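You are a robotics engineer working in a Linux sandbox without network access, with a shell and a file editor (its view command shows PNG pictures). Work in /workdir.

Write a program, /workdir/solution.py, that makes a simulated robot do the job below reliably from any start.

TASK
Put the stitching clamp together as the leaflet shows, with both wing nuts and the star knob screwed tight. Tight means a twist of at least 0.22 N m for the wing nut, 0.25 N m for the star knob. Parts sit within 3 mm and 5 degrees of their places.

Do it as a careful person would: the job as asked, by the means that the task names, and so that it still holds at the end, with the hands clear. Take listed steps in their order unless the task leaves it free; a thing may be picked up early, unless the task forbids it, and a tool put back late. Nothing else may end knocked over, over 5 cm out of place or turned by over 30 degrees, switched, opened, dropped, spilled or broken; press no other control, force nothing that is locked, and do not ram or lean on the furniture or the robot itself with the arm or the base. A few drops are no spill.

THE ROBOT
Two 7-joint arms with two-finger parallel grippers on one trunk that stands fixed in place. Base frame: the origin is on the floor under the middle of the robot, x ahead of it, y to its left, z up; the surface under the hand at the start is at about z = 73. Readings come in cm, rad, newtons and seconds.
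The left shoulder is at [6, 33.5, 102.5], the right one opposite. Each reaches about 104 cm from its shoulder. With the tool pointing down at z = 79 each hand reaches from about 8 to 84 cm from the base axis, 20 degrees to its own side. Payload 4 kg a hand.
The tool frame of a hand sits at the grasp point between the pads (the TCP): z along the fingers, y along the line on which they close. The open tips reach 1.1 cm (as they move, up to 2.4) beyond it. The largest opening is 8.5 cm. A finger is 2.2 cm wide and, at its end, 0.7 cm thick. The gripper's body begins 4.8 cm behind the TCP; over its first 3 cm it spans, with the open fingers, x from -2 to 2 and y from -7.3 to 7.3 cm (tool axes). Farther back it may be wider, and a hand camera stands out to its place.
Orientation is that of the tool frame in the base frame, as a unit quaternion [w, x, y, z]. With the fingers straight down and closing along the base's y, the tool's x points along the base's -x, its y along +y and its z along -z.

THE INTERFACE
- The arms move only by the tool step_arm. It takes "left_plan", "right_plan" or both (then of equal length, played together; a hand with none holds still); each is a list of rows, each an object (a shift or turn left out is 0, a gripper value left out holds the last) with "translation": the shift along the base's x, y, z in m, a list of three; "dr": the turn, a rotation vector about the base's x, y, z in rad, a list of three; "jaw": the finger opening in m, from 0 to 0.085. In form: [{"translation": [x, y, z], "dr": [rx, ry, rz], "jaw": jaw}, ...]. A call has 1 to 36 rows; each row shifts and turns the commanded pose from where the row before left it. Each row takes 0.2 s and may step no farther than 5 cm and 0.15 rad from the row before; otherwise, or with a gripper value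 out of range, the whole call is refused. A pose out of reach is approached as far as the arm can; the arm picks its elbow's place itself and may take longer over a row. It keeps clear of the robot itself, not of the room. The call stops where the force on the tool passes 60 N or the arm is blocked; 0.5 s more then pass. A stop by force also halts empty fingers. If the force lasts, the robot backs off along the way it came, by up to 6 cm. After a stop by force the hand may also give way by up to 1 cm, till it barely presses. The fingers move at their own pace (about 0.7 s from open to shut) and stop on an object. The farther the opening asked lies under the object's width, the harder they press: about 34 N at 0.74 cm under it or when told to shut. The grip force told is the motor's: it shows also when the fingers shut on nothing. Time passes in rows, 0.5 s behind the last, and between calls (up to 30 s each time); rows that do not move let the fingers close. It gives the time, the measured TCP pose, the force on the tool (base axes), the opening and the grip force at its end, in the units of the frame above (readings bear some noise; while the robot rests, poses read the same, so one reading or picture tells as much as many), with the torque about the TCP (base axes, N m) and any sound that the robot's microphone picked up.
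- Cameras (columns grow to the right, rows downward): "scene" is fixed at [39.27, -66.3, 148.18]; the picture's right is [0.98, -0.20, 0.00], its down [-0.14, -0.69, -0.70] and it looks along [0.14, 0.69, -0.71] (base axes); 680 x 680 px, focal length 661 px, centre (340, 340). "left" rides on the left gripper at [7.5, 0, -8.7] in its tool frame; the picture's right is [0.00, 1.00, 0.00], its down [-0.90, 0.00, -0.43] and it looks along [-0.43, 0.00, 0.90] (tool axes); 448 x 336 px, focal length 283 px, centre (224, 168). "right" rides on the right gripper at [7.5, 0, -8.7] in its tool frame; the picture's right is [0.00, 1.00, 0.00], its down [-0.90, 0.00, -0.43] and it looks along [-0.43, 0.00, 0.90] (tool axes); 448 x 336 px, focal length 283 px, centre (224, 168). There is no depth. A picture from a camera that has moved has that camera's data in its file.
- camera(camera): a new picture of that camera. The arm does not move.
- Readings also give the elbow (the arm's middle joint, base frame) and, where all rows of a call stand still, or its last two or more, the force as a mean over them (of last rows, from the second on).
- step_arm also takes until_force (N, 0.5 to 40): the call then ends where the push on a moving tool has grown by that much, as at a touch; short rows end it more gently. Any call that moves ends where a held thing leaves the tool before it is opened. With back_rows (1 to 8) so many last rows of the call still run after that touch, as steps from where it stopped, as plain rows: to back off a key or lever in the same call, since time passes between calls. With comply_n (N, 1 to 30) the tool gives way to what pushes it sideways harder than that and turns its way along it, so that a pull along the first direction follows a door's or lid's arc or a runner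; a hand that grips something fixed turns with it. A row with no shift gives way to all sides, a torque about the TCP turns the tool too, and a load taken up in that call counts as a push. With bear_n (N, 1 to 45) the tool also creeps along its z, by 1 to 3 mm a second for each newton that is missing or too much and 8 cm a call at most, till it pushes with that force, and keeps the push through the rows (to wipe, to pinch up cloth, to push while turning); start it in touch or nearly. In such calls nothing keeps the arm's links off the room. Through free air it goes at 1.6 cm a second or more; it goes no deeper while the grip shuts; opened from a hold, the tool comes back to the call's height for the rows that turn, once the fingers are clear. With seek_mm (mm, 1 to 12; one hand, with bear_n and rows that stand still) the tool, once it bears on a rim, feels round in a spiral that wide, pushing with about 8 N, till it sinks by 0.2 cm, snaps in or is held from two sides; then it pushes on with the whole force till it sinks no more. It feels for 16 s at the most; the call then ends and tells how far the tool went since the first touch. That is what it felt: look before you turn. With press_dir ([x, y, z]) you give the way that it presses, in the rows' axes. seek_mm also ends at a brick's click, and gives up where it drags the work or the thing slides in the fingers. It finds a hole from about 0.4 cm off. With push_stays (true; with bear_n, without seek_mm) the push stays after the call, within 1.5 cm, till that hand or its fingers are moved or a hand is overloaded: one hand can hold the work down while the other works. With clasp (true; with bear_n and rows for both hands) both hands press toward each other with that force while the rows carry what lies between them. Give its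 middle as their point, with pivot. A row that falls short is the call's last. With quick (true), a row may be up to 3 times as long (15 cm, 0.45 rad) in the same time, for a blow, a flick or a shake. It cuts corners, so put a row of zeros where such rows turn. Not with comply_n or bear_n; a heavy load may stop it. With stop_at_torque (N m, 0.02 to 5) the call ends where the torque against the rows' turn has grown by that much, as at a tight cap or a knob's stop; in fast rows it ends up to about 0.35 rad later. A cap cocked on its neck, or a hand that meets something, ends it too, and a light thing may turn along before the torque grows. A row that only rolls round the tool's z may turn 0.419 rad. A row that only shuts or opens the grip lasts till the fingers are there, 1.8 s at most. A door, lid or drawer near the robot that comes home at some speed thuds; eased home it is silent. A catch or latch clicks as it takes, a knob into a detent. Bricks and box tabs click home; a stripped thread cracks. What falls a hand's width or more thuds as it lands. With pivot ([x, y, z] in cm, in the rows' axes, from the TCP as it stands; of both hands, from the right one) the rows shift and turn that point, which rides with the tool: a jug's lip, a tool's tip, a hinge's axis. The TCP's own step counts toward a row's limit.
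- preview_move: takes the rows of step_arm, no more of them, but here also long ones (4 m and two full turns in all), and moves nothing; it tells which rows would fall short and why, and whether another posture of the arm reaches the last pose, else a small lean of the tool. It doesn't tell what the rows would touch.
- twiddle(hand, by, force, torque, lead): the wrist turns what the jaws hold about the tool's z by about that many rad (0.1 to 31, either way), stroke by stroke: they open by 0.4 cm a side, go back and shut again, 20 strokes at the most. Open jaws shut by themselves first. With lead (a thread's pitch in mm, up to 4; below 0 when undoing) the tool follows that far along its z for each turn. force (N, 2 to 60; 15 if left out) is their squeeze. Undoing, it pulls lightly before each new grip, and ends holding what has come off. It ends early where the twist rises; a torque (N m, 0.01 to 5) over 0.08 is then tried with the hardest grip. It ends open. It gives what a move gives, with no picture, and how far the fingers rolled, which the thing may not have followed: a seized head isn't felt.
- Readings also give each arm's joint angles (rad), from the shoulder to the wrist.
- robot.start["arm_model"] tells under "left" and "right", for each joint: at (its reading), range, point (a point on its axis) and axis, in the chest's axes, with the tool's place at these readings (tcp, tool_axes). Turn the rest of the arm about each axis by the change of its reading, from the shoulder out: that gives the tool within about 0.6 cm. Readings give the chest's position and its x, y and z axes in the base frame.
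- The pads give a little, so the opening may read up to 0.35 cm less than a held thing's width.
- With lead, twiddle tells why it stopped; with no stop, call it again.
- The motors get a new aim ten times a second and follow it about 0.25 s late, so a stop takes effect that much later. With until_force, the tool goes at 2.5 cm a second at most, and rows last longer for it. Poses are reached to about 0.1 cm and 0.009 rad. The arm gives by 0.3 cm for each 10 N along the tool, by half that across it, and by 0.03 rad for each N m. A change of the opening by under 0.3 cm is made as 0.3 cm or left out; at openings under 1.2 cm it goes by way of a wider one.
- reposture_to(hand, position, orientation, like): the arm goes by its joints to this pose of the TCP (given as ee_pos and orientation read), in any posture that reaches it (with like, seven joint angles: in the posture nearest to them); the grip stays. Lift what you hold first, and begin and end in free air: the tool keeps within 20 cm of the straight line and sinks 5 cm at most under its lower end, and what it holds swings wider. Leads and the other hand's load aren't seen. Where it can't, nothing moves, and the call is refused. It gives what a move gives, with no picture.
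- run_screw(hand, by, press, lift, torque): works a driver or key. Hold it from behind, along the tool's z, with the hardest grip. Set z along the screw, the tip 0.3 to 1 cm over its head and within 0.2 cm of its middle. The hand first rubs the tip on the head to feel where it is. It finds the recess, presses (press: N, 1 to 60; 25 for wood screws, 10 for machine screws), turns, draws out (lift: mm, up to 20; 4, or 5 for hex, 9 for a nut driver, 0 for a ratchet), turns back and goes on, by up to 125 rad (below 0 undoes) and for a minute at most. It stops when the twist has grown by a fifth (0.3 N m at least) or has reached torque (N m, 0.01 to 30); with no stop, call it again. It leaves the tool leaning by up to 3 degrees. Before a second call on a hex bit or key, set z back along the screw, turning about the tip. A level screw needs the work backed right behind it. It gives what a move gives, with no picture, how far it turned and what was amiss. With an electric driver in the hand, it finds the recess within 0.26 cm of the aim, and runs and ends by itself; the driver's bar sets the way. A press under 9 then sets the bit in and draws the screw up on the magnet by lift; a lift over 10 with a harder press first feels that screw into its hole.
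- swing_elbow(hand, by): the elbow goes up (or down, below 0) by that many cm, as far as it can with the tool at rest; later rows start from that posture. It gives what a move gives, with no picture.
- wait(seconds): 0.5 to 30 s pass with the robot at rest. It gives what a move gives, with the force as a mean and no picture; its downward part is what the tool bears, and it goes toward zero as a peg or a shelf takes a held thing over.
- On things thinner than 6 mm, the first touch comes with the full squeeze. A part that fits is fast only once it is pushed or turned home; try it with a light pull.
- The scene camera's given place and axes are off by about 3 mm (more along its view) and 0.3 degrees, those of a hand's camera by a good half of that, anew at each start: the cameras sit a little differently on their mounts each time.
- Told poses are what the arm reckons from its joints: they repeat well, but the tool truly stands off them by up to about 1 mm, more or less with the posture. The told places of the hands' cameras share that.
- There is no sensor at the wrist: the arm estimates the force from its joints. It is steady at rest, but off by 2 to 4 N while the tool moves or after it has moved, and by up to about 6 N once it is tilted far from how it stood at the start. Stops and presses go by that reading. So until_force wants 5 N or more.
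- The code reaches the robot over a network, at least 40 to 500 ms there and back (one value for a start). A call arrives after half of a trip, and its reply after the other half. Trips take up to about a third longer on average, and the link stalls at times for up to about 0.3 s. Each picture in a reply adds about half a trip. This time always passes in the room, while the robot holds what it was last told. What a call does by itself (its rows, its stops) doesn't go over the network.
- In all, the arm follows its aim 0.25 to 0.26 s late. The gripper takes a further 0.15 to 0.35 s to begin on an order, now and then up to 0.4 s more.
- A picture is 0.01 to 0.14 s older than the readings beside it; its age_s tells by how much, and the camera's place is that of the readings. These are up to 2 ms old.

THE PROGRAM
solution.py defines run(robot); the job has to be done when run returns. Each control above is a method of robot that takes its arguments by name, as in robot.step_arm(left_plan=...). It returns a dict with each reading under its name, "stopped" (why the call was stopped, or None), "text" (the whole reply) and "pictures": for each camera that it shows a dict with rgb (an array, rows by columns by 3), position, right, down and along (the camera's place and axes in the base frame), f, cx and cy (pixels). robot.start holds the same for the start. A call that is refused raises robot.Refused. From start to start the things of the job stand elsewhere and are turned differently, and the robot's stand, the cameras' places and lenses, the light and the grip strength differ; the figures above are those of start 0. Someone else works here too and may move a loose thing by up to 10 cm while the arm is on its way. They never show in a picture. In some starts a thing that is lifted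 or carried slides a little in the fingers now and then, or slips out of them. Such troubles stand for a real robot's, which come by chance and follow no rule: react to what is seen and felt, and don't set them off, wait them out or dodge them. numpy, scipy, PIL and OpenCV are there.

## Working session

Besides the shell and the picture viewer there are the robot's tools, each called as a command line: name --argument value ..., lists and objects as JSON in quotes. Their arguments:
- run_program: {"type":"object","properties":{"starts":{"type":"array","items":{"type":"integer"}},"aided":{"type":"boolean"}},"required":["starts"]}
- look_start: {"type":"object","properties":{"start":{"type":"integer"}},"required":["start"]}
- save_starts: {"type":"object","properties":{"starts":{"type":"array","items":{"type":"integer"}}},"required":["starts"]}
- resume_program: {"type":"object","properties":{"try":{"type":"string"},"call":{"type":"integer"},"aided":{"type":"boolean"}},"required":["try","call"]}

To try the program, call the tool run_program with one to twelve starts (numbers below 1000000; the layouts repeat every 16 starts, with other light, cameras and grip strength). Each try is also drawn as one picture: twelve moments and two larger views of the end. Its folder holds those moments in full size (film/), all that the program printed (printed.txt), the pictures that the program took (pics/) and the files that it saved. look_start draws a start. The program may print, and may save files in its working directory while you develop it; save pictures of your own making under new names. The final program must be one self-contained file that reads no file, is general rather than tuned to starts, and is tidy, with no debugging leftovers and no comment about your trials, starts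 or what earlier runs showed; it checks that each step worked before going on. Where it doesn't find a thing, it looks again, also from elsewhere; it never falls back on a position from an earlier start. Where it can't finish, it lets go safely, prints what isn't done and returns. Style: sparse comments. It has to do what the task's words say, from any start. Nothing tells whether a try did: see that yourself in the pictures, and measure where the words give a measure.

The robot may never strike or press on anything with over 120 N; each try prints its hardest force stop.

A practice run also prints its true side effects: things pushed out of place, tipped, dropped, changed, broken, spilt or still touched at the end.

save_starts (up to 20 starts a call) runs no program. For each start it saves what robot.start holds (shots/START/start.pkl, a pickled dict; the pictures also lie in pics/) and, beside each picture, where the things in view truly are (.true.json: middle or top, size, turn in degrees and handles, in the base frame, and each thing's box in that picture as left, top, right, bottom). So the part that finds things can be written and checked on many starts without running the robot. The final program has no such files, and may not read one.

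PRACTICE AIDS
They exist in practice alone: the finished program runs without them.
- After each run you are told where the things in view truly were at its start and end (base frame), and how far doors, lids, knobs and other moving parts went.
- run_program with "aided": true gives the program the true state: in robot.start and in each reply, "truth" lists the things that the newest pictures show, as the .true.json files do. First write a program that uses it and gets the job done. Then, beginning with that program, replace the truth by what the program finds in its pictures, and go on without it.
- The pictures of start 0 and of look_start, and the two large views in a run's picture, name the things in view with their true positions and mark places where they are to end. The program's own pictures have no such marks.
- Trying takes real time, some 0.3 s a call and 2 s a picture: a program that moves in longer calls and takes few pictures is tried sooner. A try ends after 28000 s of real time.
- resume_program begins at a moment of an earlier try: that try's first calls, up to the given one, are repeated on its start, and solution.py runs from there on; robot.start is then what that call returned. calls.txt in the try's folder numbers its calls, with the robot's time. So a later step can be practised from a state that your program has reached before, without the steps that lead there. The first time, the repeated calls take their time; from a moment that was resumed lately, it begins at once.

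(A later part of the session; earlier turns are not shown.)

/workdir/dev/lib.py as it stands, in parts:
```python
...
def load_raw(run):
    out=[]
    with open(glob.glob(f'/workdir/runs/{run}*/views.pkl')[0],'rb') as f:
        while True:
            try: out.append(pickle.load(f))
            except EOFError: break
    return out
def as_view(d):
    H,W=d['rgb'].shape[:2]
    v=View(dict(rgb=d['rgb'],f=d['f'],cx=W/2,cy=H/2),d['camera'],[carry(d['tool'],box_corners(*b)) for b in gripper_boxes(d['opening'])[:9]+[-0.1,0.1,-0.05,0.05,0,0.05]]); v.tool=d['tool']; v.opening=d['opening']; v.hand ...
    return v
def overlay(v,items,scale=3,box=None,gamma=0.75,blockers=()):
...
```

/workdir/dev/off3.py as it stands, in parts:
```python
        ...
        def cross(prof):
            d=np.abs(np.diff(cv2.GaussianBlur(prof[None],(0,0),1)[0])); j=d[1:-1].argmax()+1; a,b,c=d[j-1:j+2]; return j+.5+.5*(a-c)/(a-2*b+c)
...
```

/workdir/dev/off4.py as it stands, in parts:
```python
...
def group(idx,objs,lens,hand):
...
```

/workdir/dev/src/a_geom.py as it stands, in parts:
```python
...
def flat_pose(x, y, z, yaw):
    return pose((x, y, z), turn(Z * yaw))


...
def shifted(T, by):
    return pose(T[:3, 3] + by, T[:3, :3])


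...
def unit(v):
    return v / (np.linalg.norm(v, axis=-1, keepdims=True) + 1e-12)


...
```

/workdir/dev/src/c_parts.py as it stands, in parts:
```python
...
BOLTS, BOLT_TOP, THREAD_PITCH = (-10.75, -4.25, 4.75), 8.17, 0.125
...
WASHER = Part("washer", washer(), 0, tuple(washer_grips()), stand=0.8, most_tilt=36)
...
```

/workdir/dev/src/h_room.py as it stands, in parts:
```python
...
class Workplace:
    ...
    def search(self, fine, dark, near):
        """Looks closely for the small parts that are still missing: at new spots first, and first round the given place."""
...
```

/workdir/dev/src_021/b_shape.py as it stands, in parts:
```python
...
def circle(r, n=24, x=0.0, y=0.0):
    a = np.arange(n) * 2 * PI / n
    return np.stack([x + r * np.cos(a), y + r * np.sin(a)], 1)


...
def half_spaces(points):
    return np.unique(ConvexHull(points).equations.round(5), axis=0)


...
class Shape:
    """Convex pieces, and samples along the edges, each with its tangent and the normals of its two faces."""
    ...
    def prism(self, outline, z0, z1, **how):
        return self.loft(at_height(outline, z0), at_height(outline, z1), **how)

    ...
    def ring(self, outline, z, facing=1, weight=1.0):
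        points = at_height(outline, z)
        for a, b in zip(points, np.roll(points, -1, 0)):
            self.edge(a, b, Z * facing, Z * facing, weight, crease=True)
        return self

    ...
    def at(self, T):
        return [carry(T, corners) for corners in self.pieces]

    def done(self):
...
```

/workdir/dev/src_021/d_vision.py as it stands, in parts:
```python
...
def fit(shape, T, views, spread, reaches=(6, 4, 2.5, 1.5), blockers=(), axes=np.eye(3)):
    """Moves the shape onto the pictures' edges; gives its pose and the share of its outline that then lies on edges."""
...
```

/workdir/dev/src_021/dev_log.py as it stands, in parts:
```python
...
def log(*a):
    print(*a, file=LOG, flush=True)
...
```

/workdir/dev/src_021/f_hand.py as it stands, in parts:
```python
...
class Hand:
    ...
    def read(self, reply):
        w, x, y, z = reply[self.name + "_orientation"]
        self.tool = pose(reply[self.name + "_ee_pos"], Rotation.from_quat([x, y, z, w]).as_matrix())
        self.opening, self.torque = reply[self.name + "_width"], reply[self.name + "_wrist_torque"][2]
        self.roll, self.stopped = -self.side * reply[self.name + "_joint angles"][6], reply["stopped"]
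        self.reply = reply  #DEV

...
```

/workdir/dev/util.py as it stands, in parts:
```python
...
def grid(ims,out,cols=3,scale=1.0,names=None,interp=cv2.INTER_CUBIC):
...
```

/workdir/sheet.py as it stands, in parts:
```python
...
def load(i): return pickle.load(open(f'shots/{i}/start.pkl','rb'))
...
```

```bash
cd /workdir/dev; export OMP_NUM_THREADS=1 OPENBLAS_NUM_THREADS=1; awk '/STEP drilled jaw 0/{c++} c>=1' ../runs/022_start44/log.txt | sed -n 12,32p | cut -c1-190; echo; awk '/^      74[0-9]\./{c++} c>=1' ../runs/022_start45/log.txt | grep -v "preview\|singly" | sed -n 8,62p | cut -c1-170
```

```text
      373.9 r n4 [45.45 -3.34 83.2 ] e[-0.04  0.04 -0.04] roll 0.28/0.93 q6 1.06/0.84 ez129 w7.04 0.1 F[-1.6  1.1  1.7] Tz0.13   
      view 65
  last look [45.48 -4.38 76.89 y-89.9 t0.2] 0.93 143
      375.1 r n2 [45.53 -3.34 81.28] e[0.04 0.05 0.03] roll 0.26/0.93 q6 1.02/0.80 ez128 w7.04 0.0 F[-1.1  1.   2.5] Tz0.1   
      376.7 r n4 [45.51 -3.36 79.04] e[ 0.03  0.03 -0.03] roll 0.24/0.94 q6 0.98/0.75 ez127 w7.04 0.0 F[-0.9  1.4  2.2] Tz0.28 {'until_force': 10}  
      378.6 r n2 [45.51 -3.35 79.06] e[ 0.03  0.04 -0.01] roll 0.24/0.94 q6 0.98/0.75 ez127 w4.99 37.1 F[-0.8  2.2  2.3] Tz0.22   
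      379.8 r n3 [45.48 -3.29 80.04] e[-0.    0.1  -0.03] roll 0.25/0.94 q6 1.00/0.77 ez128 w4.99 37.9 F[-1.   1.5 -1.7] Tz0.17   
      383.6 r n13 [ 57.33 -11.05  87.94] e[ 0.04  0.03 -0.03] roll -1.33/-1.92 q6 1.32/1.09 ez127 w4.99 37.8 F[-0.1  1.4 -1.4] Tz0.11   
      view 66
  inhand drilled jaw fit [ 0.02 -0.    0.  ] 0.84 true False
  held [-0.02 -0.00 -0.00 y0.0 t0.1] 0.84 slid [-0.01 -0.00 -0.01 y0.0 t0.1] 0.84
  INJECT drilled jaw 4 [57.33 -11.05 87.94 y-86.3 t179.8]
      388.5 r n13 [ 71.21 -10.11  87.91] e[-0.05  0.1  -0.06] roll -1.60/-1.85 q6 1.62/1.53 ez118 w0.0 30.4 F[0.  1.6 1.3] Tz0.18   
TROUBLE the drilled jaw slipped out of the fingers 
STEP drilled jaw 1
      389.9 r n2 [ 71.2  -10.11  87.91] e[-0.06  0.1  -0.06] roll -1.60/-1.85 q6 1.62/1.53 ez118 w1.2 0.0 F[0.  1.6 1.3] Tz0.16   
      391.1 r n3 [ 71.34 -10.18  93.97] e[0.08 0.03 0.  ] roll -1.70/-1.85 q6 1.78/1.78 ez119 w1.2 0.1 F[0.5 0.7 1.8] Tz0.06   
TROUBLE the right arm has no clear way 
STEP drilled jaw 2
      392.5 r n2 [ 71.3  -10.15  93.94] e[ 0.04  0.06 -0.03] roll -1.70/-1.85 q6 1.78/1.77 ez119 w2.39 0.0 F[0.2 0.8 1.7] Tz0.22   
      394.7 r n3 [ 71.06 -10.23  97.83] e[-0.2  -0.02 -2.14] roll -1.83/-1.85 q6 1.93/1.93 ez118 w2.39 0.1 F[-0.5  1.   0.1] Tz0.11   

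      view 118
      749.7 l n5 [ 36.15 -16.3   85.85] e[ 0.1   0.02 -0.03] roll -0.73/-0.40 q6 1.15/1.09 ez130 w8.48 0.0 F[-1.  -0.1  0. ] Tz-0.06   
      view 119
      753.2 l n6 [ 36.04 -16.29  85.9 ] e[-0.01  0.03  0.02] roll 0.92/1.60 q6 1.50/1.09 ez120 w8.48 0.0 F[ 0.6 -0.7  0. ] Tz-0.01   
      view 120
  inspect washer [36.12 -16.34 75.30 y0.2 t0.0] 0.94
      760.0 l n21 [28.05 52.09 98.08] e[0.05 0.09 0.08] roll -1.62/-1.50 q6 1.06/1.06 ez145 w8.48 0.0 F[-0.1 -0.5  0.5] Tz-0.15   
      764.1 l n0 [27.97 51.99 98.03] e[-0.03 -0.01  0.03] roll -1.53/-1.50 q6 1.06/1.06 ez144 w8.48 0.0 F[-0.5  0.2  0.2] Tz-0.21 reposture  
  way washer 1.7 right pitch 0.0 Grip(yaw=0, width=2.35, tips=-0.30000000000000004, spare=0.15, cost=0, along=0.0, skew=0, pitches=(0.0,), slack=0) 4.3 [50.66 5.55 81.42 
      769.0 r n15 [ 36.11 -16.22  80.4 ] e[-0.01  0.13  0.02] roll -1.15/-1.04 q6 0.47/0.48 ez139 w4.32 0.1 F[-0.1  1.   1.2] Tz0.08   
      view 121
  last look [36.06 -16.31 75.30 y0.0 t0.0] 0.87 72
      770.9 r n2 [ 36.01 -16.32  78.42] e[-0.05 -0.01  0.04] roll -1.15/-1.03 q6 0.41/0.41 ez138 w4.32 0.1 F[-0.4 -0.1  0.9] Tz0.1   
      772.3 r n2 [ 36.03 -16.27  77.43] e[-0.03  0.04  0.05] roll -1.15/-1.04 q6 0.38/0.38 ez138 w4.32 0.0 F[-0.1 -0.1  1.7] Tz0.22 {'until_force': 10}  
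      774.0 r n2 [ 36.03 -16.27  77.44] e[-0.03  0.04  0.06] roll -1.15/-1.04 q6 0.38/0.38 ez138 w2.36 25.4 F[-0.1 -0.1  1.9] Tz0.21   
      775.5 r n3 [ 36.04 -16.26  78.4 ] e[-0.02  0.05  0.02] roll -1.15/-1.04 q6 0.41/0.41 ez138 w2.36 25.3 F[-1.5  0.6  0.5] Tz-0.1   
      779.5 r n13 [46.48  3.22 87.12] e[-0.05  0.    0.06] roll 0.30/0.78 q6 1.18/1.03 ez130 w2.36 26.3 F[0.2 0.3 0.8] Tz0.09   
      view 122
  inhand washer fit [ 0.01 -0.01  0.  ] 0.64 true False
      781.6 r n3 [54.49  2.82 87.09] e[-0.03  0.03  0.03] roll 0.48/0.87 q6 1.29/1.17 ez126 w2.36 25.3 F[ 0.1 -0.8 -0.3] Tz0.01   
      view 123
  inhand washer fit [ 0.02 -0.    0.  ] 0.6 true False
  base [50.96 10.35 74.62 y-93.1 t0.1] 0.65
      783.7 r n3 [50.62  5.57 86.23] e[-0.08  0.03  0.06] roll 0.38/0.79 q6 1.25/1.12 ez127 w2.36 25.8 F[0.5 0.  0.4] Tz0.22   
      784.9 r n2 [50.63  5.61 85.19] e[-0.07  0.07  0.02] roll 0.37/0.79 q6 1.23/1.10 ez126 w2.36 25.5 F[-0.4 -0.1  2.1] Tz0.15   
      786.4 r n3 [50.7   5.5  85.18] e[-0.08  0.02  0.03] roll 0.38/0.80 q6 1.24/1.11 ez126 w2.36 25.6 F[-0.5  0.4  1.6] Tz0.1   
      787.8 r n3 [50.7   5.56 85.16] e[-0.08  0.04  0.01] roll 0.37/0.79 q6 1.22/1.09 ez126 w2.36 25.9 F[-1.  -0.4  0.7] Tz0.22   
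      790.2 r n8 [50.68  5.54 84.68] e[-0.1   0.02  0.37] roll 0.37/0.79 q6 1.21/1.08 ez126 w2.36 25.3 F[-1.4  0.1  0.9] Tz0.05 {'until_force': 5} stopped in row 7 (right
  touch depth 0.19
      791.8 r n5 [50.72  5.56 84.65] e[0.04 0.02 1.31] roll 0.37/0.79 q6 1.21/1.08 ez126 w2.32 25.8 F[0.5 0.4 1.4] Tz0.17 {'until_force': 10} stopped in row 4 (right hand
  left to go 1.01
      793.3 r n3 [50.7   5.55 86.17] e[-0.02 -0.01 -0.  ] roll 0.38/0.79 q6 1.24/1.11 ez127 w2.32 25.9 F[-0.7 -0.5 -1. ] Tz0.13   
      794.8 r n3 [54.56  2.78 87.1 ] e[-0.01 -0.06 -0.04] roll 0.49/0.88 q6 1.29/1.17 ez126 w2.32 25.8 F[-0.7 -0.1  1.3] Tz0.1   
      view 124
  inhand washer fit [-0.09 -0.01 -0.  ] 0.49 true False
      796.8 r n3 [46.57  3.18 87.16] e[-0.01 -0.08  0.02] roll 0.32/0.78 q6 1.17/1.03 ez130 w2.32 25.7 F[ 0.2  0.3 -0.5] Tz-0.01   
      view 125
  inhand washer fit [-0.1  -0.01 -0.  ] 0.59 true False
  base [50.96 10.33 74.59 y-93.0 t0.0] 0.63
      799.0 r n3 [50.66  5.59 86.15] e[-0.07 -0.02 -0.01] roll 0.39/0.80 q6 1.24/1.12 ez127 w2.32 26.4 F[-0.8  0.2  0.1] Tz0.06   
      800.3 r n2 [50.74  5.61 85.19] e[ 0.01 -0.    0.03] roll 0.38/0.80 q6 1.22/1.10 ez126 w2.32 25.2 F[-1.6  0.5  0.1] Tz0.16   
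      802.8 r n9 [50.73  5.64 84.58] e[0.   0.03 0.31] roll 0.38/0.80 q6 1.21/1.09 ez126 w2.32 25.4 F[-1.3  0.8  2.4] Tz0.3 {'until_force': 5} stopped in row 8 (right han
  touch depth 0.28
      804.4 r n5 [50.74  5.65 84.54] e[0.01 0.01 1.21] roll 0.38/0.80 q6 1.21/1.08 ez126 w2.32 26.0 F[-0.7  0.7  2. ] Tz0.1 {'until_force': 10} stopped in row 4 (right ha
  left to go 0.91
      805.9 r n3 [50.68  5.64 86.18] e[-0.06 -0.01  0.02] roll 0.39/0.80 q6 1.24/1.12 ez127 w2.32 25.6 F[ 0.2 -0.2 -0.7] Tz-0.04   
      807.4 r n3 [54.53  2.85 87.11] e[-0.07 -0.06 -0.02] roll 0.50/0.88 q6 1.29/1.17 ez126 w2.32 25.6 F[-0.6  0.3  1.2] Tz-0.01   
      view 126
  inhand washer fit [-0.04  0.01 -0.  ] 0.41 true False
      809.4 r n3 [46.56  3.22 87.2 ] e[-0.05 -0.1   0.07] roll 0.33/0.78 q6 1.18/1.04 ez130 w2.32 26.2 F[ 0.  -0.1 -0.1] Tz0.09   
      view 127
  inhand washer fit [-0.04  0.01 -0.  ] 0.53 true False
  base [50.96 10.33 74.59 y-93.0 t0.0] 0.64
      811.6 r n3 [50.73  5.59 86.17] e[ 0.01 -0.07  0.02] roll 0.40/0.80 q6 1.25/1.13 ez127 w2.32 25.9 F[-0.8  0.3  0.7] Tz0.01   
      813.0 r n2 [50.73  5.58 85.16] e[ 0.01 -0.08  0.01] roll 0.39/0.80 q6 1.23/1.10 ez126 w2.32 25.8 F[-0.3  0.6  1.1] Tz0.2   
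```

```bash
cd /workdir/dev; export OMP_NUM_THREADS=1 OPENBLAS_NUM_THREADS=1; cat > o1.py <<'E'
from lib import *
R=load_raw('022_start45')
base=flat_pose(50.96,10.33,74.59,math.radians(-93.0))
ims=[]
for i in (122,123,124,125,126,127):
    d=R[i]; v=as_view(d); ims.append(overlay(v,[('washer',d['tool']@d['held']),('bolted jaw',base)],4,440))
for i in (136,137):
    d=R[i]; v=as_view(d); ims.append(overlay(v,[('washer',base@flat_pose(4.75,0,8.0,0))],4,440))
grid(ims,'/workdir/v/a.png',4)
E
python3 o1.py
```

```text
(no output)
```

View /workdir/v/a.png

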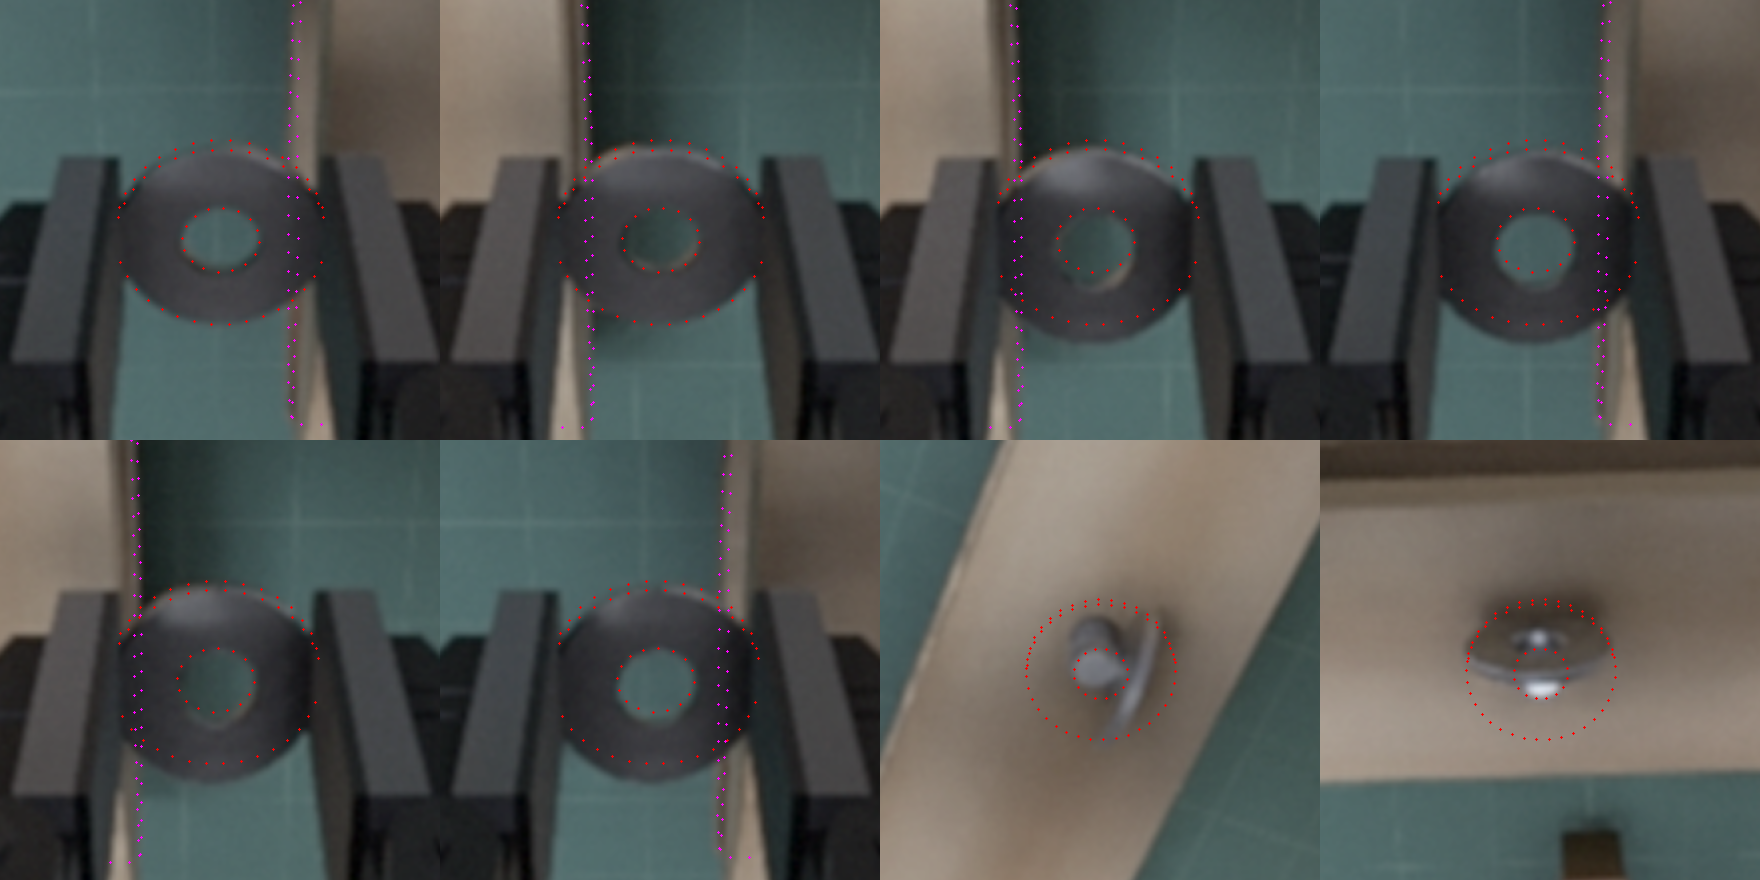

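```bash
cd /workdir/runs; python3 - <<'E'
import glob,re,collections
res=collections.defaultdict(list)
for f in sorted(glob.glob('02[02]_start*/log.txt')+glob.glob('01[58]_start*/log.txt')):
    first=False
    for l in open(f):
        s=l.strip()
        if s.startswith('STEP'): step=s[5:-2]; first=True
        elif s.startswith('base ['): b=s.split()[-1]; bz=s.split()[3]
        elif s.startswith('touch depth') and first:
            res[step].append((float(s.split()[-1]),f.split('/')[0],b,bz)); first=False
for k,v in res.items():
    print(k,len(v),'bad:',[x for x in v if x[0]<(0.2 if k in('jaw pad',) else 0.25 if k in ('wing nut','star knob') else 0.4)])
E
```

```text
jaw pad 30 bad: [(0.01, '022_start33', '0.91', '74.45')]
spacer 32 bad: []
shim 31 bad: [(0.14, '020_start3', '0.82', '74.37')]
spring 32 bad: [(-0.12, '018_start10', '0.8', '74.42')]
drilled jaw 27 bad: []
washer 70 bad: [(0.07, '015_start2', '0.67', '74.58'), (0.19, '018_start5', '0.7', '74.49'), (0.13, '020_start0', '0.67', '74.53'), (0.12, '020_start14', '0.81', '74.63'), (0.17, '020_start3', '0.75', '74.59'), (0.11, '020_start3', '0.66', '74.59'), (0.11, '020_start6', '0.72', '74.50'), (0.18, '020_start9', '0.71', '74.53'), (0.17, '020_start9', '0.72', '74.50'), (0.14, '022_start35', '0.7', '74.45'), (0.16, '022_start35', '0.79', '74.50'), (0.11, '022_start35', '0.73', '74.58'), (0.15, '022_start39', '0.69', '74.48'), (0.14, '022_start45', '0.72', '74.53'), (0.19, '022_start45', '0.65', '74.62'), (-0.05, '022_start47', '0.75', '74.55')]
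wing nut 40 bad: [(0.21, '018_start10', '0.67', '74.47'), (0.24, '018_start12', '0.74', '74.49'), (0.24, '018_start12', '0.72', '74.54'), (0.24, '018_start5', '0.75', '74.51'), (0.24, '020_start14', '0.82', '74.53'), (0.22, '020_start2', '0.71', '74.49'), (0.2, '020_start2', '0.69', '74.48'), (0.02, '020_start3', '0.77', '74.46'), (0.24, '020_start4', '0.69', '74.49'), (0.23, '020_start4', '0.75', '74.53'), (0.06, '020_start6', '0.7', '74.39'), (0.22, '020_start7', '0.75', '74.49'), (0.05, '022_start35', '0.78', '74.53'), (0.19, '022_start37', '0.76', '74.43'), (0.23, '022_start37', '0.76', '74.49'), (0.24, '022_start41', '0.8', '74.44'), (0.24, '022_start41', '0.76', '74.51'), (0.24, '022_start42', '0.7', '74.53'), (0.21, '022_start43', '0.74', '74.43'), (0.23, '022_start46', '0.73', '74.41'), (0.04, '022_start47', '0.72', '74.55')]
star knob 22 bad: [(0.23, '018_start10', '0.79', '74.51'), (0.24, '018_start12', '0.76', '74.56'), (0.22, '020_start3', '0.77', '74.56'), (0.24, '020_start6', '0.74', '74.44'), (0.23, '020_start7', '0.67', '74.46'), (0.23, '020_start8', '0.75', '74.44'), (0.22, '022_start37', '0.79', '74.50'), (-0.04, '022_start39', '0.75', '74.52'), (0.23, '022_start41', '0.81', '74.50'), (0.24, '022_start42', '0.78', '74.52'), (-0.41, '022_start47', '0.66', '74.58'), (-0.34, '022_start47', '0.61', '74.62')]
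```

```bash
cd /workdir/dev; export OMP_NUM_THREADS=1 OPENBLAS_NUM_THREADS=1; cat > o4.py <<'E'
from lib import *
import re
def allviews(folder):
    R=[]
    with open(folder+'/views.pkl','rb') as g:
        while True:
            try: R.append(pickle.load(g))
            except EOFError: break
    return R
out=[]
for f in sorted(glob.glob('/workdir/runs/02[02]_start*/log.txt')):
    R=None; views=[]; first=False; n=-1; lines=open(f).read().split('\n'); fits=[]
    for k,l in enumerate(lines):
        s=l.strip()
        if s.startswith('STEP'): step=s[5:-2]; first=True; n+=s.endswith(' 0')
        elif s.startswith('view'): views.append(int(s.split()[1]))
        elif s.startswith('inhand'): fits.append([float(x) for x in re.search(r'fit \[(.*?)\]',s).group(1).split()])
        elif s.startswith('base ['): b=[float(x.lstrip('yt')) for x in re.search(r'\[(.*)\]',s).group(1).split()]
        elif s.startswith('touch depth') and first and n>=5:
            first=False; R=R or allviews(f[:-8])
            tool=[float(x) for x in re.search(r'\[(.*?)\]',lines[k-1]).group(1).split()]
            after=' '.join(x.split()[-1] for x in lines[k+1:k+14] if x.strip().startswith(('circle','left to')))
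            out.append(dict(run=f.split('/')[3],n=n,base=b,views=[R[i] for i in views[-2:]],depth=float(s.split()[-1]),tool=tool,fits=fits[-2:],after=after))
pickle.dump(out,open('sights.pkl','wb')); print(len(out))
E
python3 o4.py; cat > o5.py <<'E'
from lib import *
S=pickle.load(open('sights.pkl','rb'))
s=Shape(0.08); s.prism(circle(0.395,24),-1.1,-0.12,rims=(0,0)); s.ring(circle(0.31,16),0); BOLT=s.done()
for d in sorted(S,key=lambda d:d['depth']):
    if d['n']>7: continue
    b=d['base']; base=flat_pose(*b[:3],math.radians(b[3])); V=[as_view(x) for x in d['views']]
    for v,x in zip(V,d['views']): v.fingers+= [half_spaces(c) for c in WASHER.shape.at(x['tool']@x['held'])]
    T0=base@flat_pose(BOLTS[d['n']-5],0,BOLT_TOP,0); T0[2,3]=74.5+BOLT_TOP
    T,sh=fit(BOLT,T0,V,(0.1,0.1,0.002,.001,.001,.001),(3,2,1.5))
    R=d['views'][1]['tool'][:3,:3]; ax=unit(R[:,0]*[1,1,0]); ay=np.cross(ax,Z)
    held=shifted(d['views'][1]['held'],d['fits'][1]); w=np.array(d['tool'])+R@held[:3,3]
    f=lambda v: np.round([v@ax,v@ay],2)
    print(d['run'],d['n'],d['depth'],'bolt-global',f(T[:3,3]-T0[:3,3]),round(sh,2),'washer-global',f(w-T0[:3,3]),'washer-bolt',f(w-T[:3,3]),'z',b[2],d['after'][:30])
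E
python3 o5.py
```

```text
105
022_start47 5 -0.05 bolt-global [-0.01  0.  ] 0.46 washer-global [0.07 0.02] washer-bolt [0.08 0.02] z 74.55 0.16 0.63
020_start3 7 0.11 bolt-global [-0.04 -0.05] 0.78 washer-global [ 0.03 -0.  ] washer-bolt [0.07 0.04] z 74.59 0.16 0.35
020_start6 7 0.11 bolt-global [ 0.01 -0.02] 0.77 washer-global [0.07 0.01] washer-bolt [0.06 0.02] z 74.5 0.2 0.33
022_start35 7 0.11 bolt-global [-0.02 -0.02] 0.79 washer-global [0.02 0.05] washer-bolt [0.04 0.06] z 74.58 0.22 0.05
020_start14 6 0.12 bolt-global [-0.04 -0.02] 0.83 washer-global [0.05 0.05] washer-bolt [0.09 0.07] z 74.63 0.23 0.42
020_start0 6 0.13 bolt-global [-0.03  0.09] 0.86 washer-global [-0.03  0.08] washer-bolt [-0. -0.] z 74.53 0.22 0.07
022_start35 5 0.14 bolt-global [0.05 0.03] 0.81 washer-global [0.04 0.05] washer-bolt [-0.01  0.02] z 74.45 0.22 0.44
022_start45 5 0.14 bolt-global [-0.02  0.06] 0.84 washer-global [0.03 0.03] washer-bolt [ 0.05 -0.03] z 74.53 0.23 0.27
022_start39 6 0.15 bolt-global [ 0.04 -0.05] 0.81 washer-global [0.04 0.01] washer-bolt [0.   0.06] z 74.48 0.2 0.36
022_start35 6 0.16 bolt-global [-0.   -0.01] 0.83 washer-global [0.04 0.02] washer-bolt [0.04 0.03] z 74.5 0.23 0.34
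020_start3 6 0.17 bolt-global [-0.02 -0.04] 0.82 washer-global [-0.02  0.01] washer-bolt [0.   0.05] z 74.59 0.19 0.33
020_start9 6 0.17 bolt-global [-0.02  0.06] 0.83 washer-global [-0.05  0.03] washer-bolt [-0.03 -0.03] z 74.5 0.2 0.03
020_start9 5 0.18 bolt-global [0.07 0.09] 0.87 washer-global [0.   0.07] washer-bolt [-0.07 -0.02] z 74.53 0.37
022_start45 7 0.19 bolt-global [-0.06 -0.08] 0.78 washer-global [ 0.01 -0.02] washer-bolt [0.06 0.06] z 74.62 1.01
022_start43 6 0.47 bolt-global [0.   0.02] 0.81 washer-global [ 0.05 -0.  ] washer-bolt [ 0.05 -0.02] z 74.53 0.09
020_start8 6 0.51 bolt-global [-0.02 -0.01] 0.84 washer-global [-0.02  0.  ] washer-bolt [0.   0.02] z 74.52 0.3
022_start32 6 0.51 bolt-global [ 0.   -0.04] 0.77 washer-global [-0.02  0.02] washer-bolt [-0.02  0.06] z 74.45 0.47
020_start14 7 0.53 bolt-global [-0.02 -0.01] 0.85 washer-global [-0.03  0.07] washer-bolt [-0.01  0.08] z 74.6 0.0
020_start2 5 0.53 bolt-global [ 0.03 -0.03] 0.83 washer-global [-0.02 -0.05] washer-bolt [-0.05 -0.02] z 74.58 0.26
022_start41 6 0.53 bolt-global [-0.01  0.04] 0.8 washer-global [-0.01 -0.02] washer-bolt [ 0.   -0.06] z 74.5 0.51
022_start42 7 0.53 bolt-global [0.01 0.  ] 0.79 washer-global [0.01 0.06] washer-bolt [-0.01  0.06] z 74.5 0.35
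020_start2 7 0.54 bolt-global [-0.02  0.  ] 0.81 washer-global [ 0.02 -0.04] washer-bolt [ 0.04 -0.04] z 74.57 0.33
022_start32 5 0.54 bolt-global [0.03 0.  ] 0.83 washer-global [0.01 0.08] washer-bolt [-0.03  0.08] z 74.51 0.42
022_start33 6 0.54 bolt-global [-0.01 -0.06] 0.81 washer-global [-0.01 -0.06] washer-bolt [0. 0.] z 74.53 0.41
022_start37 6 0.54 bolt-global [-0.01 -0.02] 0.84 washer-global [-0.02 -0.03] washer-bolt [-0.01 -0.  ] z 74.53 0.33
022_start43 7 0.54 bolt-global [-0.01 -0.02] 0.77 washer-global [-0.  0.] washer-bolt [0.01 0.02] z 74.49 0.36
020_start0 5 0.55 bolt-global [-0.   -0.02] 0.8 washer-global [ 0.02 -0.02] washer-bolt [ 0.03 -0.  ] z 74.46 0.41
020_start11 7 0.55 bolt-global [ 0.01 -0.  ] 0.8 washer-global [-0.02 -0.06] washer-bolt [-0.03 -0.06] z 74.5 0.06
020_start3 5 0.55 bolt-global [ 0.   -0.03] 0.84 washer-global [ 0.   -0.06] washer-bolt [-0.   -0.03] z 74.56 0.28
020_start4 6 0.55 bolt-global [-0.02  0.03] 0.85 washer-global [-0.02 -0.  ] washer-bolt [ 0.   -0.03] z 74.58 0.32
020_start8 5 0.55 bolt-global [ 0.06 -0.03] 0.83 washer-global [-0.02 -0.02] washer-bolt [-0.08  0.01] z 74.47 0.34
022_start43 5 0.55 bolt-global [0.04 0.01] 0.79 washer-global [-0.02 -0.01] washer-bolt [-0.06 -0.03] z 74.44 0.4
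020_start7 7 0.56 bolt-global [ 0.01 -0.  ] 0.72 washer-global [-0.02  0.04] washer-bolt [-0.02  0.05] z 74.5 0.04
022_start39 7 0.56 bolt-global [-0.02 -0.02] 0.81 washer-global [-0.04 -0.01] washer-bolt [-0.02  0.01] z 74.55 0.32
022_start42 5 0.56 bolt-global [ 0.02 -0.01] 0.79 washer-global [-0.03  0.03] washer-bolt [-0.04  0.04] z 74.43 0.43
020_start11 5 0.57 bolt-global [0.04 0.  ] 0.84 washer-global [0.   0.05] washer-bolt [-0.04  0.05] z 74.5 0.24
022_start37 7 0.57 bolt-global [-0.01  0.01] 0.82 washer-global [ 0.01 -0.01] washer-bolt [ 0.02 -0.02] z 74.54 0.38
022_start45 6 0.57 bolt-global [ 0.02 -0.07] 0.78 washer-global [-0.02 -0.01] washer-bolt [-0.05  0.06] z 74.57 0.36
022_start46 5 0.57 bolt-global [ 0.05 -0.03] 0.88 washer-global [ 0.03 -0.01] washer-bolt [-0.02  0.02] z 74.55 0.25
022_start47 6 0.57 bolt-global [-0.03  0.01] 0.82 washer-global [ 0.04 -0.02] washer-bolt [ 0.07 -0.03] z 74.58 0.36
020_start4 7 0.58 bolt-global [-0.02  0.01] 0.79 washer-global [-0.02  0.05] washer-bolt [0.   0.04] z 74.56 0.36
020_start6 5 0.58 bolt-global [0.05 0.03] 0.71 washer-global [-0.02  0.04] washer-bolt [-0.07  0.  ] z 74.37 0.34
020_start6 6 0.58 bolt-global [ 0.02 -0.02] 0.78 washer-global [-0.03 -0.05] washer-bolt [-0.05 -0.03] z 74.45 0.29
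020_start7 5 0.58 bolt-global [ 0.01 -0.  ] 0.77 washer-global [0.02 0.  ] washer-bolt [0.01 0.01] z 74.53 0.32
022_start32 7 0.58 bolt-global [-0.03  0.02] 0.86 washer-global [ 0.03 -0.02] washer-bolt [ 0.06 -0.04] z 74.57 0.34
022_start37 5 0.58 bolt-global [ 0.01 -0.01] 0.83 washer-global [ 0.04 -0.01] washer-bolt [ 0.03 -0.01] z 74.47 0.37
020_start14 5 0.59 bolt-global [-0.01 -0.02] 0.85 washer-global [-0.05  0.01] washer-bolt [-0.04  0.03] z 74.56 0.4
022_start39 5 0.59 bolt-global [ 0.03 -0.03] 0.86 washer-global [0.01 0.05] washer-bolt [-0.02  0.08] z 74.52 0.32
020_start11 6 0.6 bolt-global [ 0.02 -0.04] 0.87 washer-global [-0.05  0.04] washer-bolt [-0.07  0.08] z 74.55 0.32
020_start2 6 0.6 bolt-global [-0.01 -0.04] 0.82 washer-global [ 0.04 -0.03] washer-bolt [0.05 0.  ] z 74.56 0.41
020_start4 5 0.6 bolt-global [-0.04 -0.02] 0.82 washer-global [-0.02 -0.03] washer-bolt [ 0.03 -0.01] z 74.6 0.32
020_start8 7 0.6 bolt-global [ 0.   -0.02] 0.75 washer-global [-0.09 -0.04] washer-bolt [-0.09 -0.03] z 74.46 0.39
022_start47 7 0.6 bolt-global [-0.03 -0.04] 0.79 washer-global [0.03 0.02] washer-bolt [0.06 0.07] z 74.61 -0.05
020_start7 6 0.63 bolt-global [-0. -0.] 0.8 washer-global [0.05 0.  ] washer-bolt [0.05 0.01] z 74.53 0.38
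022_start33 5 0.7 bolt-global [0.01 0.07] 0.86 washer-global [0.01 0.03] washer-bolt [-0.   -0.04] z 74.52 0.36
```

```bash
cd /workdir/runs; grep examine 022_start33/log.txt | cut -c1-130 | awk -F'[][]' '{split($2,a," "); if ((a[1]-47.7)^2+(a[2]-9.1)^2<16) print}'; echo; grep examine 022_start45/log.txt | cut -c1-130 | awk -F'[][]' '{split($2,a," "); if ((a[1]-51.1)^2+(a[2]-5.6)^2<25) print}'; echo;  awk '/STEP washer 1/{c++} c==1' 022_start33/log.txt | grep "examine\|view" | cut -c1-110 | awk '/view/{v=$2} /examine/{print v, $0}' | head -12; grep -n "INJECT washer" 022_start33/log.txt
```

```text
   examine [51.1  4.8 81.4] [('washer', '[49.29 3.02 74.50 y-0.1 t0.0]', 0.07, -0.2)]
   examine [51.4  5.5 81.4] [('washer', '[50.69 5.51 81.44 y0.0 t0.0]', 0.34, 0.4)]
   examine [51.   4.8 81.4] [('washer', '[49.24 3.02 74.50 y0.0 t0.0]', 0.0, -0.0)]
   examine [51.1  5.  81.4] [('washer', '[49.33 3.23 74.50 y0.0 t0.0]', 0.0, -0.0)]

75    examine [43.8 -0.6 74.5] [('washer', '[42.77 -0.91 74.98 y-0.2 t9.8]', 0.45, 0.7)]
78    examine [50.2 19.  76.3] [('washer', '[50.80 18.00 76.26 y-0.2 t0.0]', 0.18, -0.3)]
81    examine [48.  36.3 74.5] [('washer', '[47.68 35.51 75.30 y0.2 t0.0]', 0.25, -0.5)]
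84    examine [47.4 27.1 74.5] [('washer', '[47.57 27.64 74.73 y0.6 t28.1]', 0.27, -0.3)]
87    examine [54.2 19.4 76.3] [('washer', '[53.39 20.96 76.26 y0.3 t0.0]', 0.23, -0.7)]
90    examine [54.  21.9 76.3] [('washer', '[53.89 21.17 75.11 y4.4 t29.8]', 0.22, -0.2)]
93    examine [ 34.  -29.3  74.5] [('washer', '[32.92 -27.42 73.73 y-0.5 t45.6]', 0.47, 0.9)]
96    examine [ 38.1 -16.6  74.9] [('washer', '[37.93 -17.12 74.64 y4.9 t33.0]', 0.28, -0.1)]
99    examine [ 38.  -27.6  74.9] [('washer', '[37.77 -28.24 74.97 y8.7 t44.6]', 0.3, 0.0)]
118    examine [ 61.  -29.6  74.5] [('washer', '[59.62 -30.55 73.60 y1.9 t45.1]', 0.43, 0.7)]
121    examine [43.5 15.6 74.5] [('washer', '[43.03 14.68 74.76 y0.0 t11.0]', 0.27, -0.1)]
124    examine [ 49.8 -11.8  79.8] [('washer', '[50.50 -11.33 75.16 y-4.8 t39.2]', 0.29, -0.0)]
330:  INJECT washer 11 [37.86 -27.62 78.39 y-30.2 t179.9]
```

```bash
cd /workdir; ls; wc -l dev/src/*.py; cat dev/build.sh; cat dev/ed.py
```

```text
dev
mont.py
pics
runs
sheet.py
shots
solution.py
start0
v
   85 dev/src/a_geom.py
  110 dev/src/b_shape.py
  189 dev/src/c_parts.py
  157 dev/src/d_vision.py
   28 dev/src/dev_log.py
  193 dev/src/e_find.py
  164 dev/src/f_hand.py
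  241 dev/src/g_plan.py
  254 dev/src/h_room.py
  381 dev/src/i_job.py
 1802 total
#!/bin/bash
cd /workdir/dev; cat src/[a-z]_*.py src/dev_log.py "$@" > ../solution.py
def sub(f,a,b,n=1):
    f='/workdir/dev/src/'+f
    s=open(f).read(); assert s.count(a)==n,(f,a,s.count(a)); open(f,'w').write(s.replace(a,b))
def between(f,a,b,new):
    f='/workdir/dev/src/'+f
    s=open(f).read(); assert s.count(a)==1,(f,a,s.count(a)); i=s.index(a); j=s.index(b,i+1) if b else len(s); open(f,'w').write(s[:i]+new+s[j:])
```

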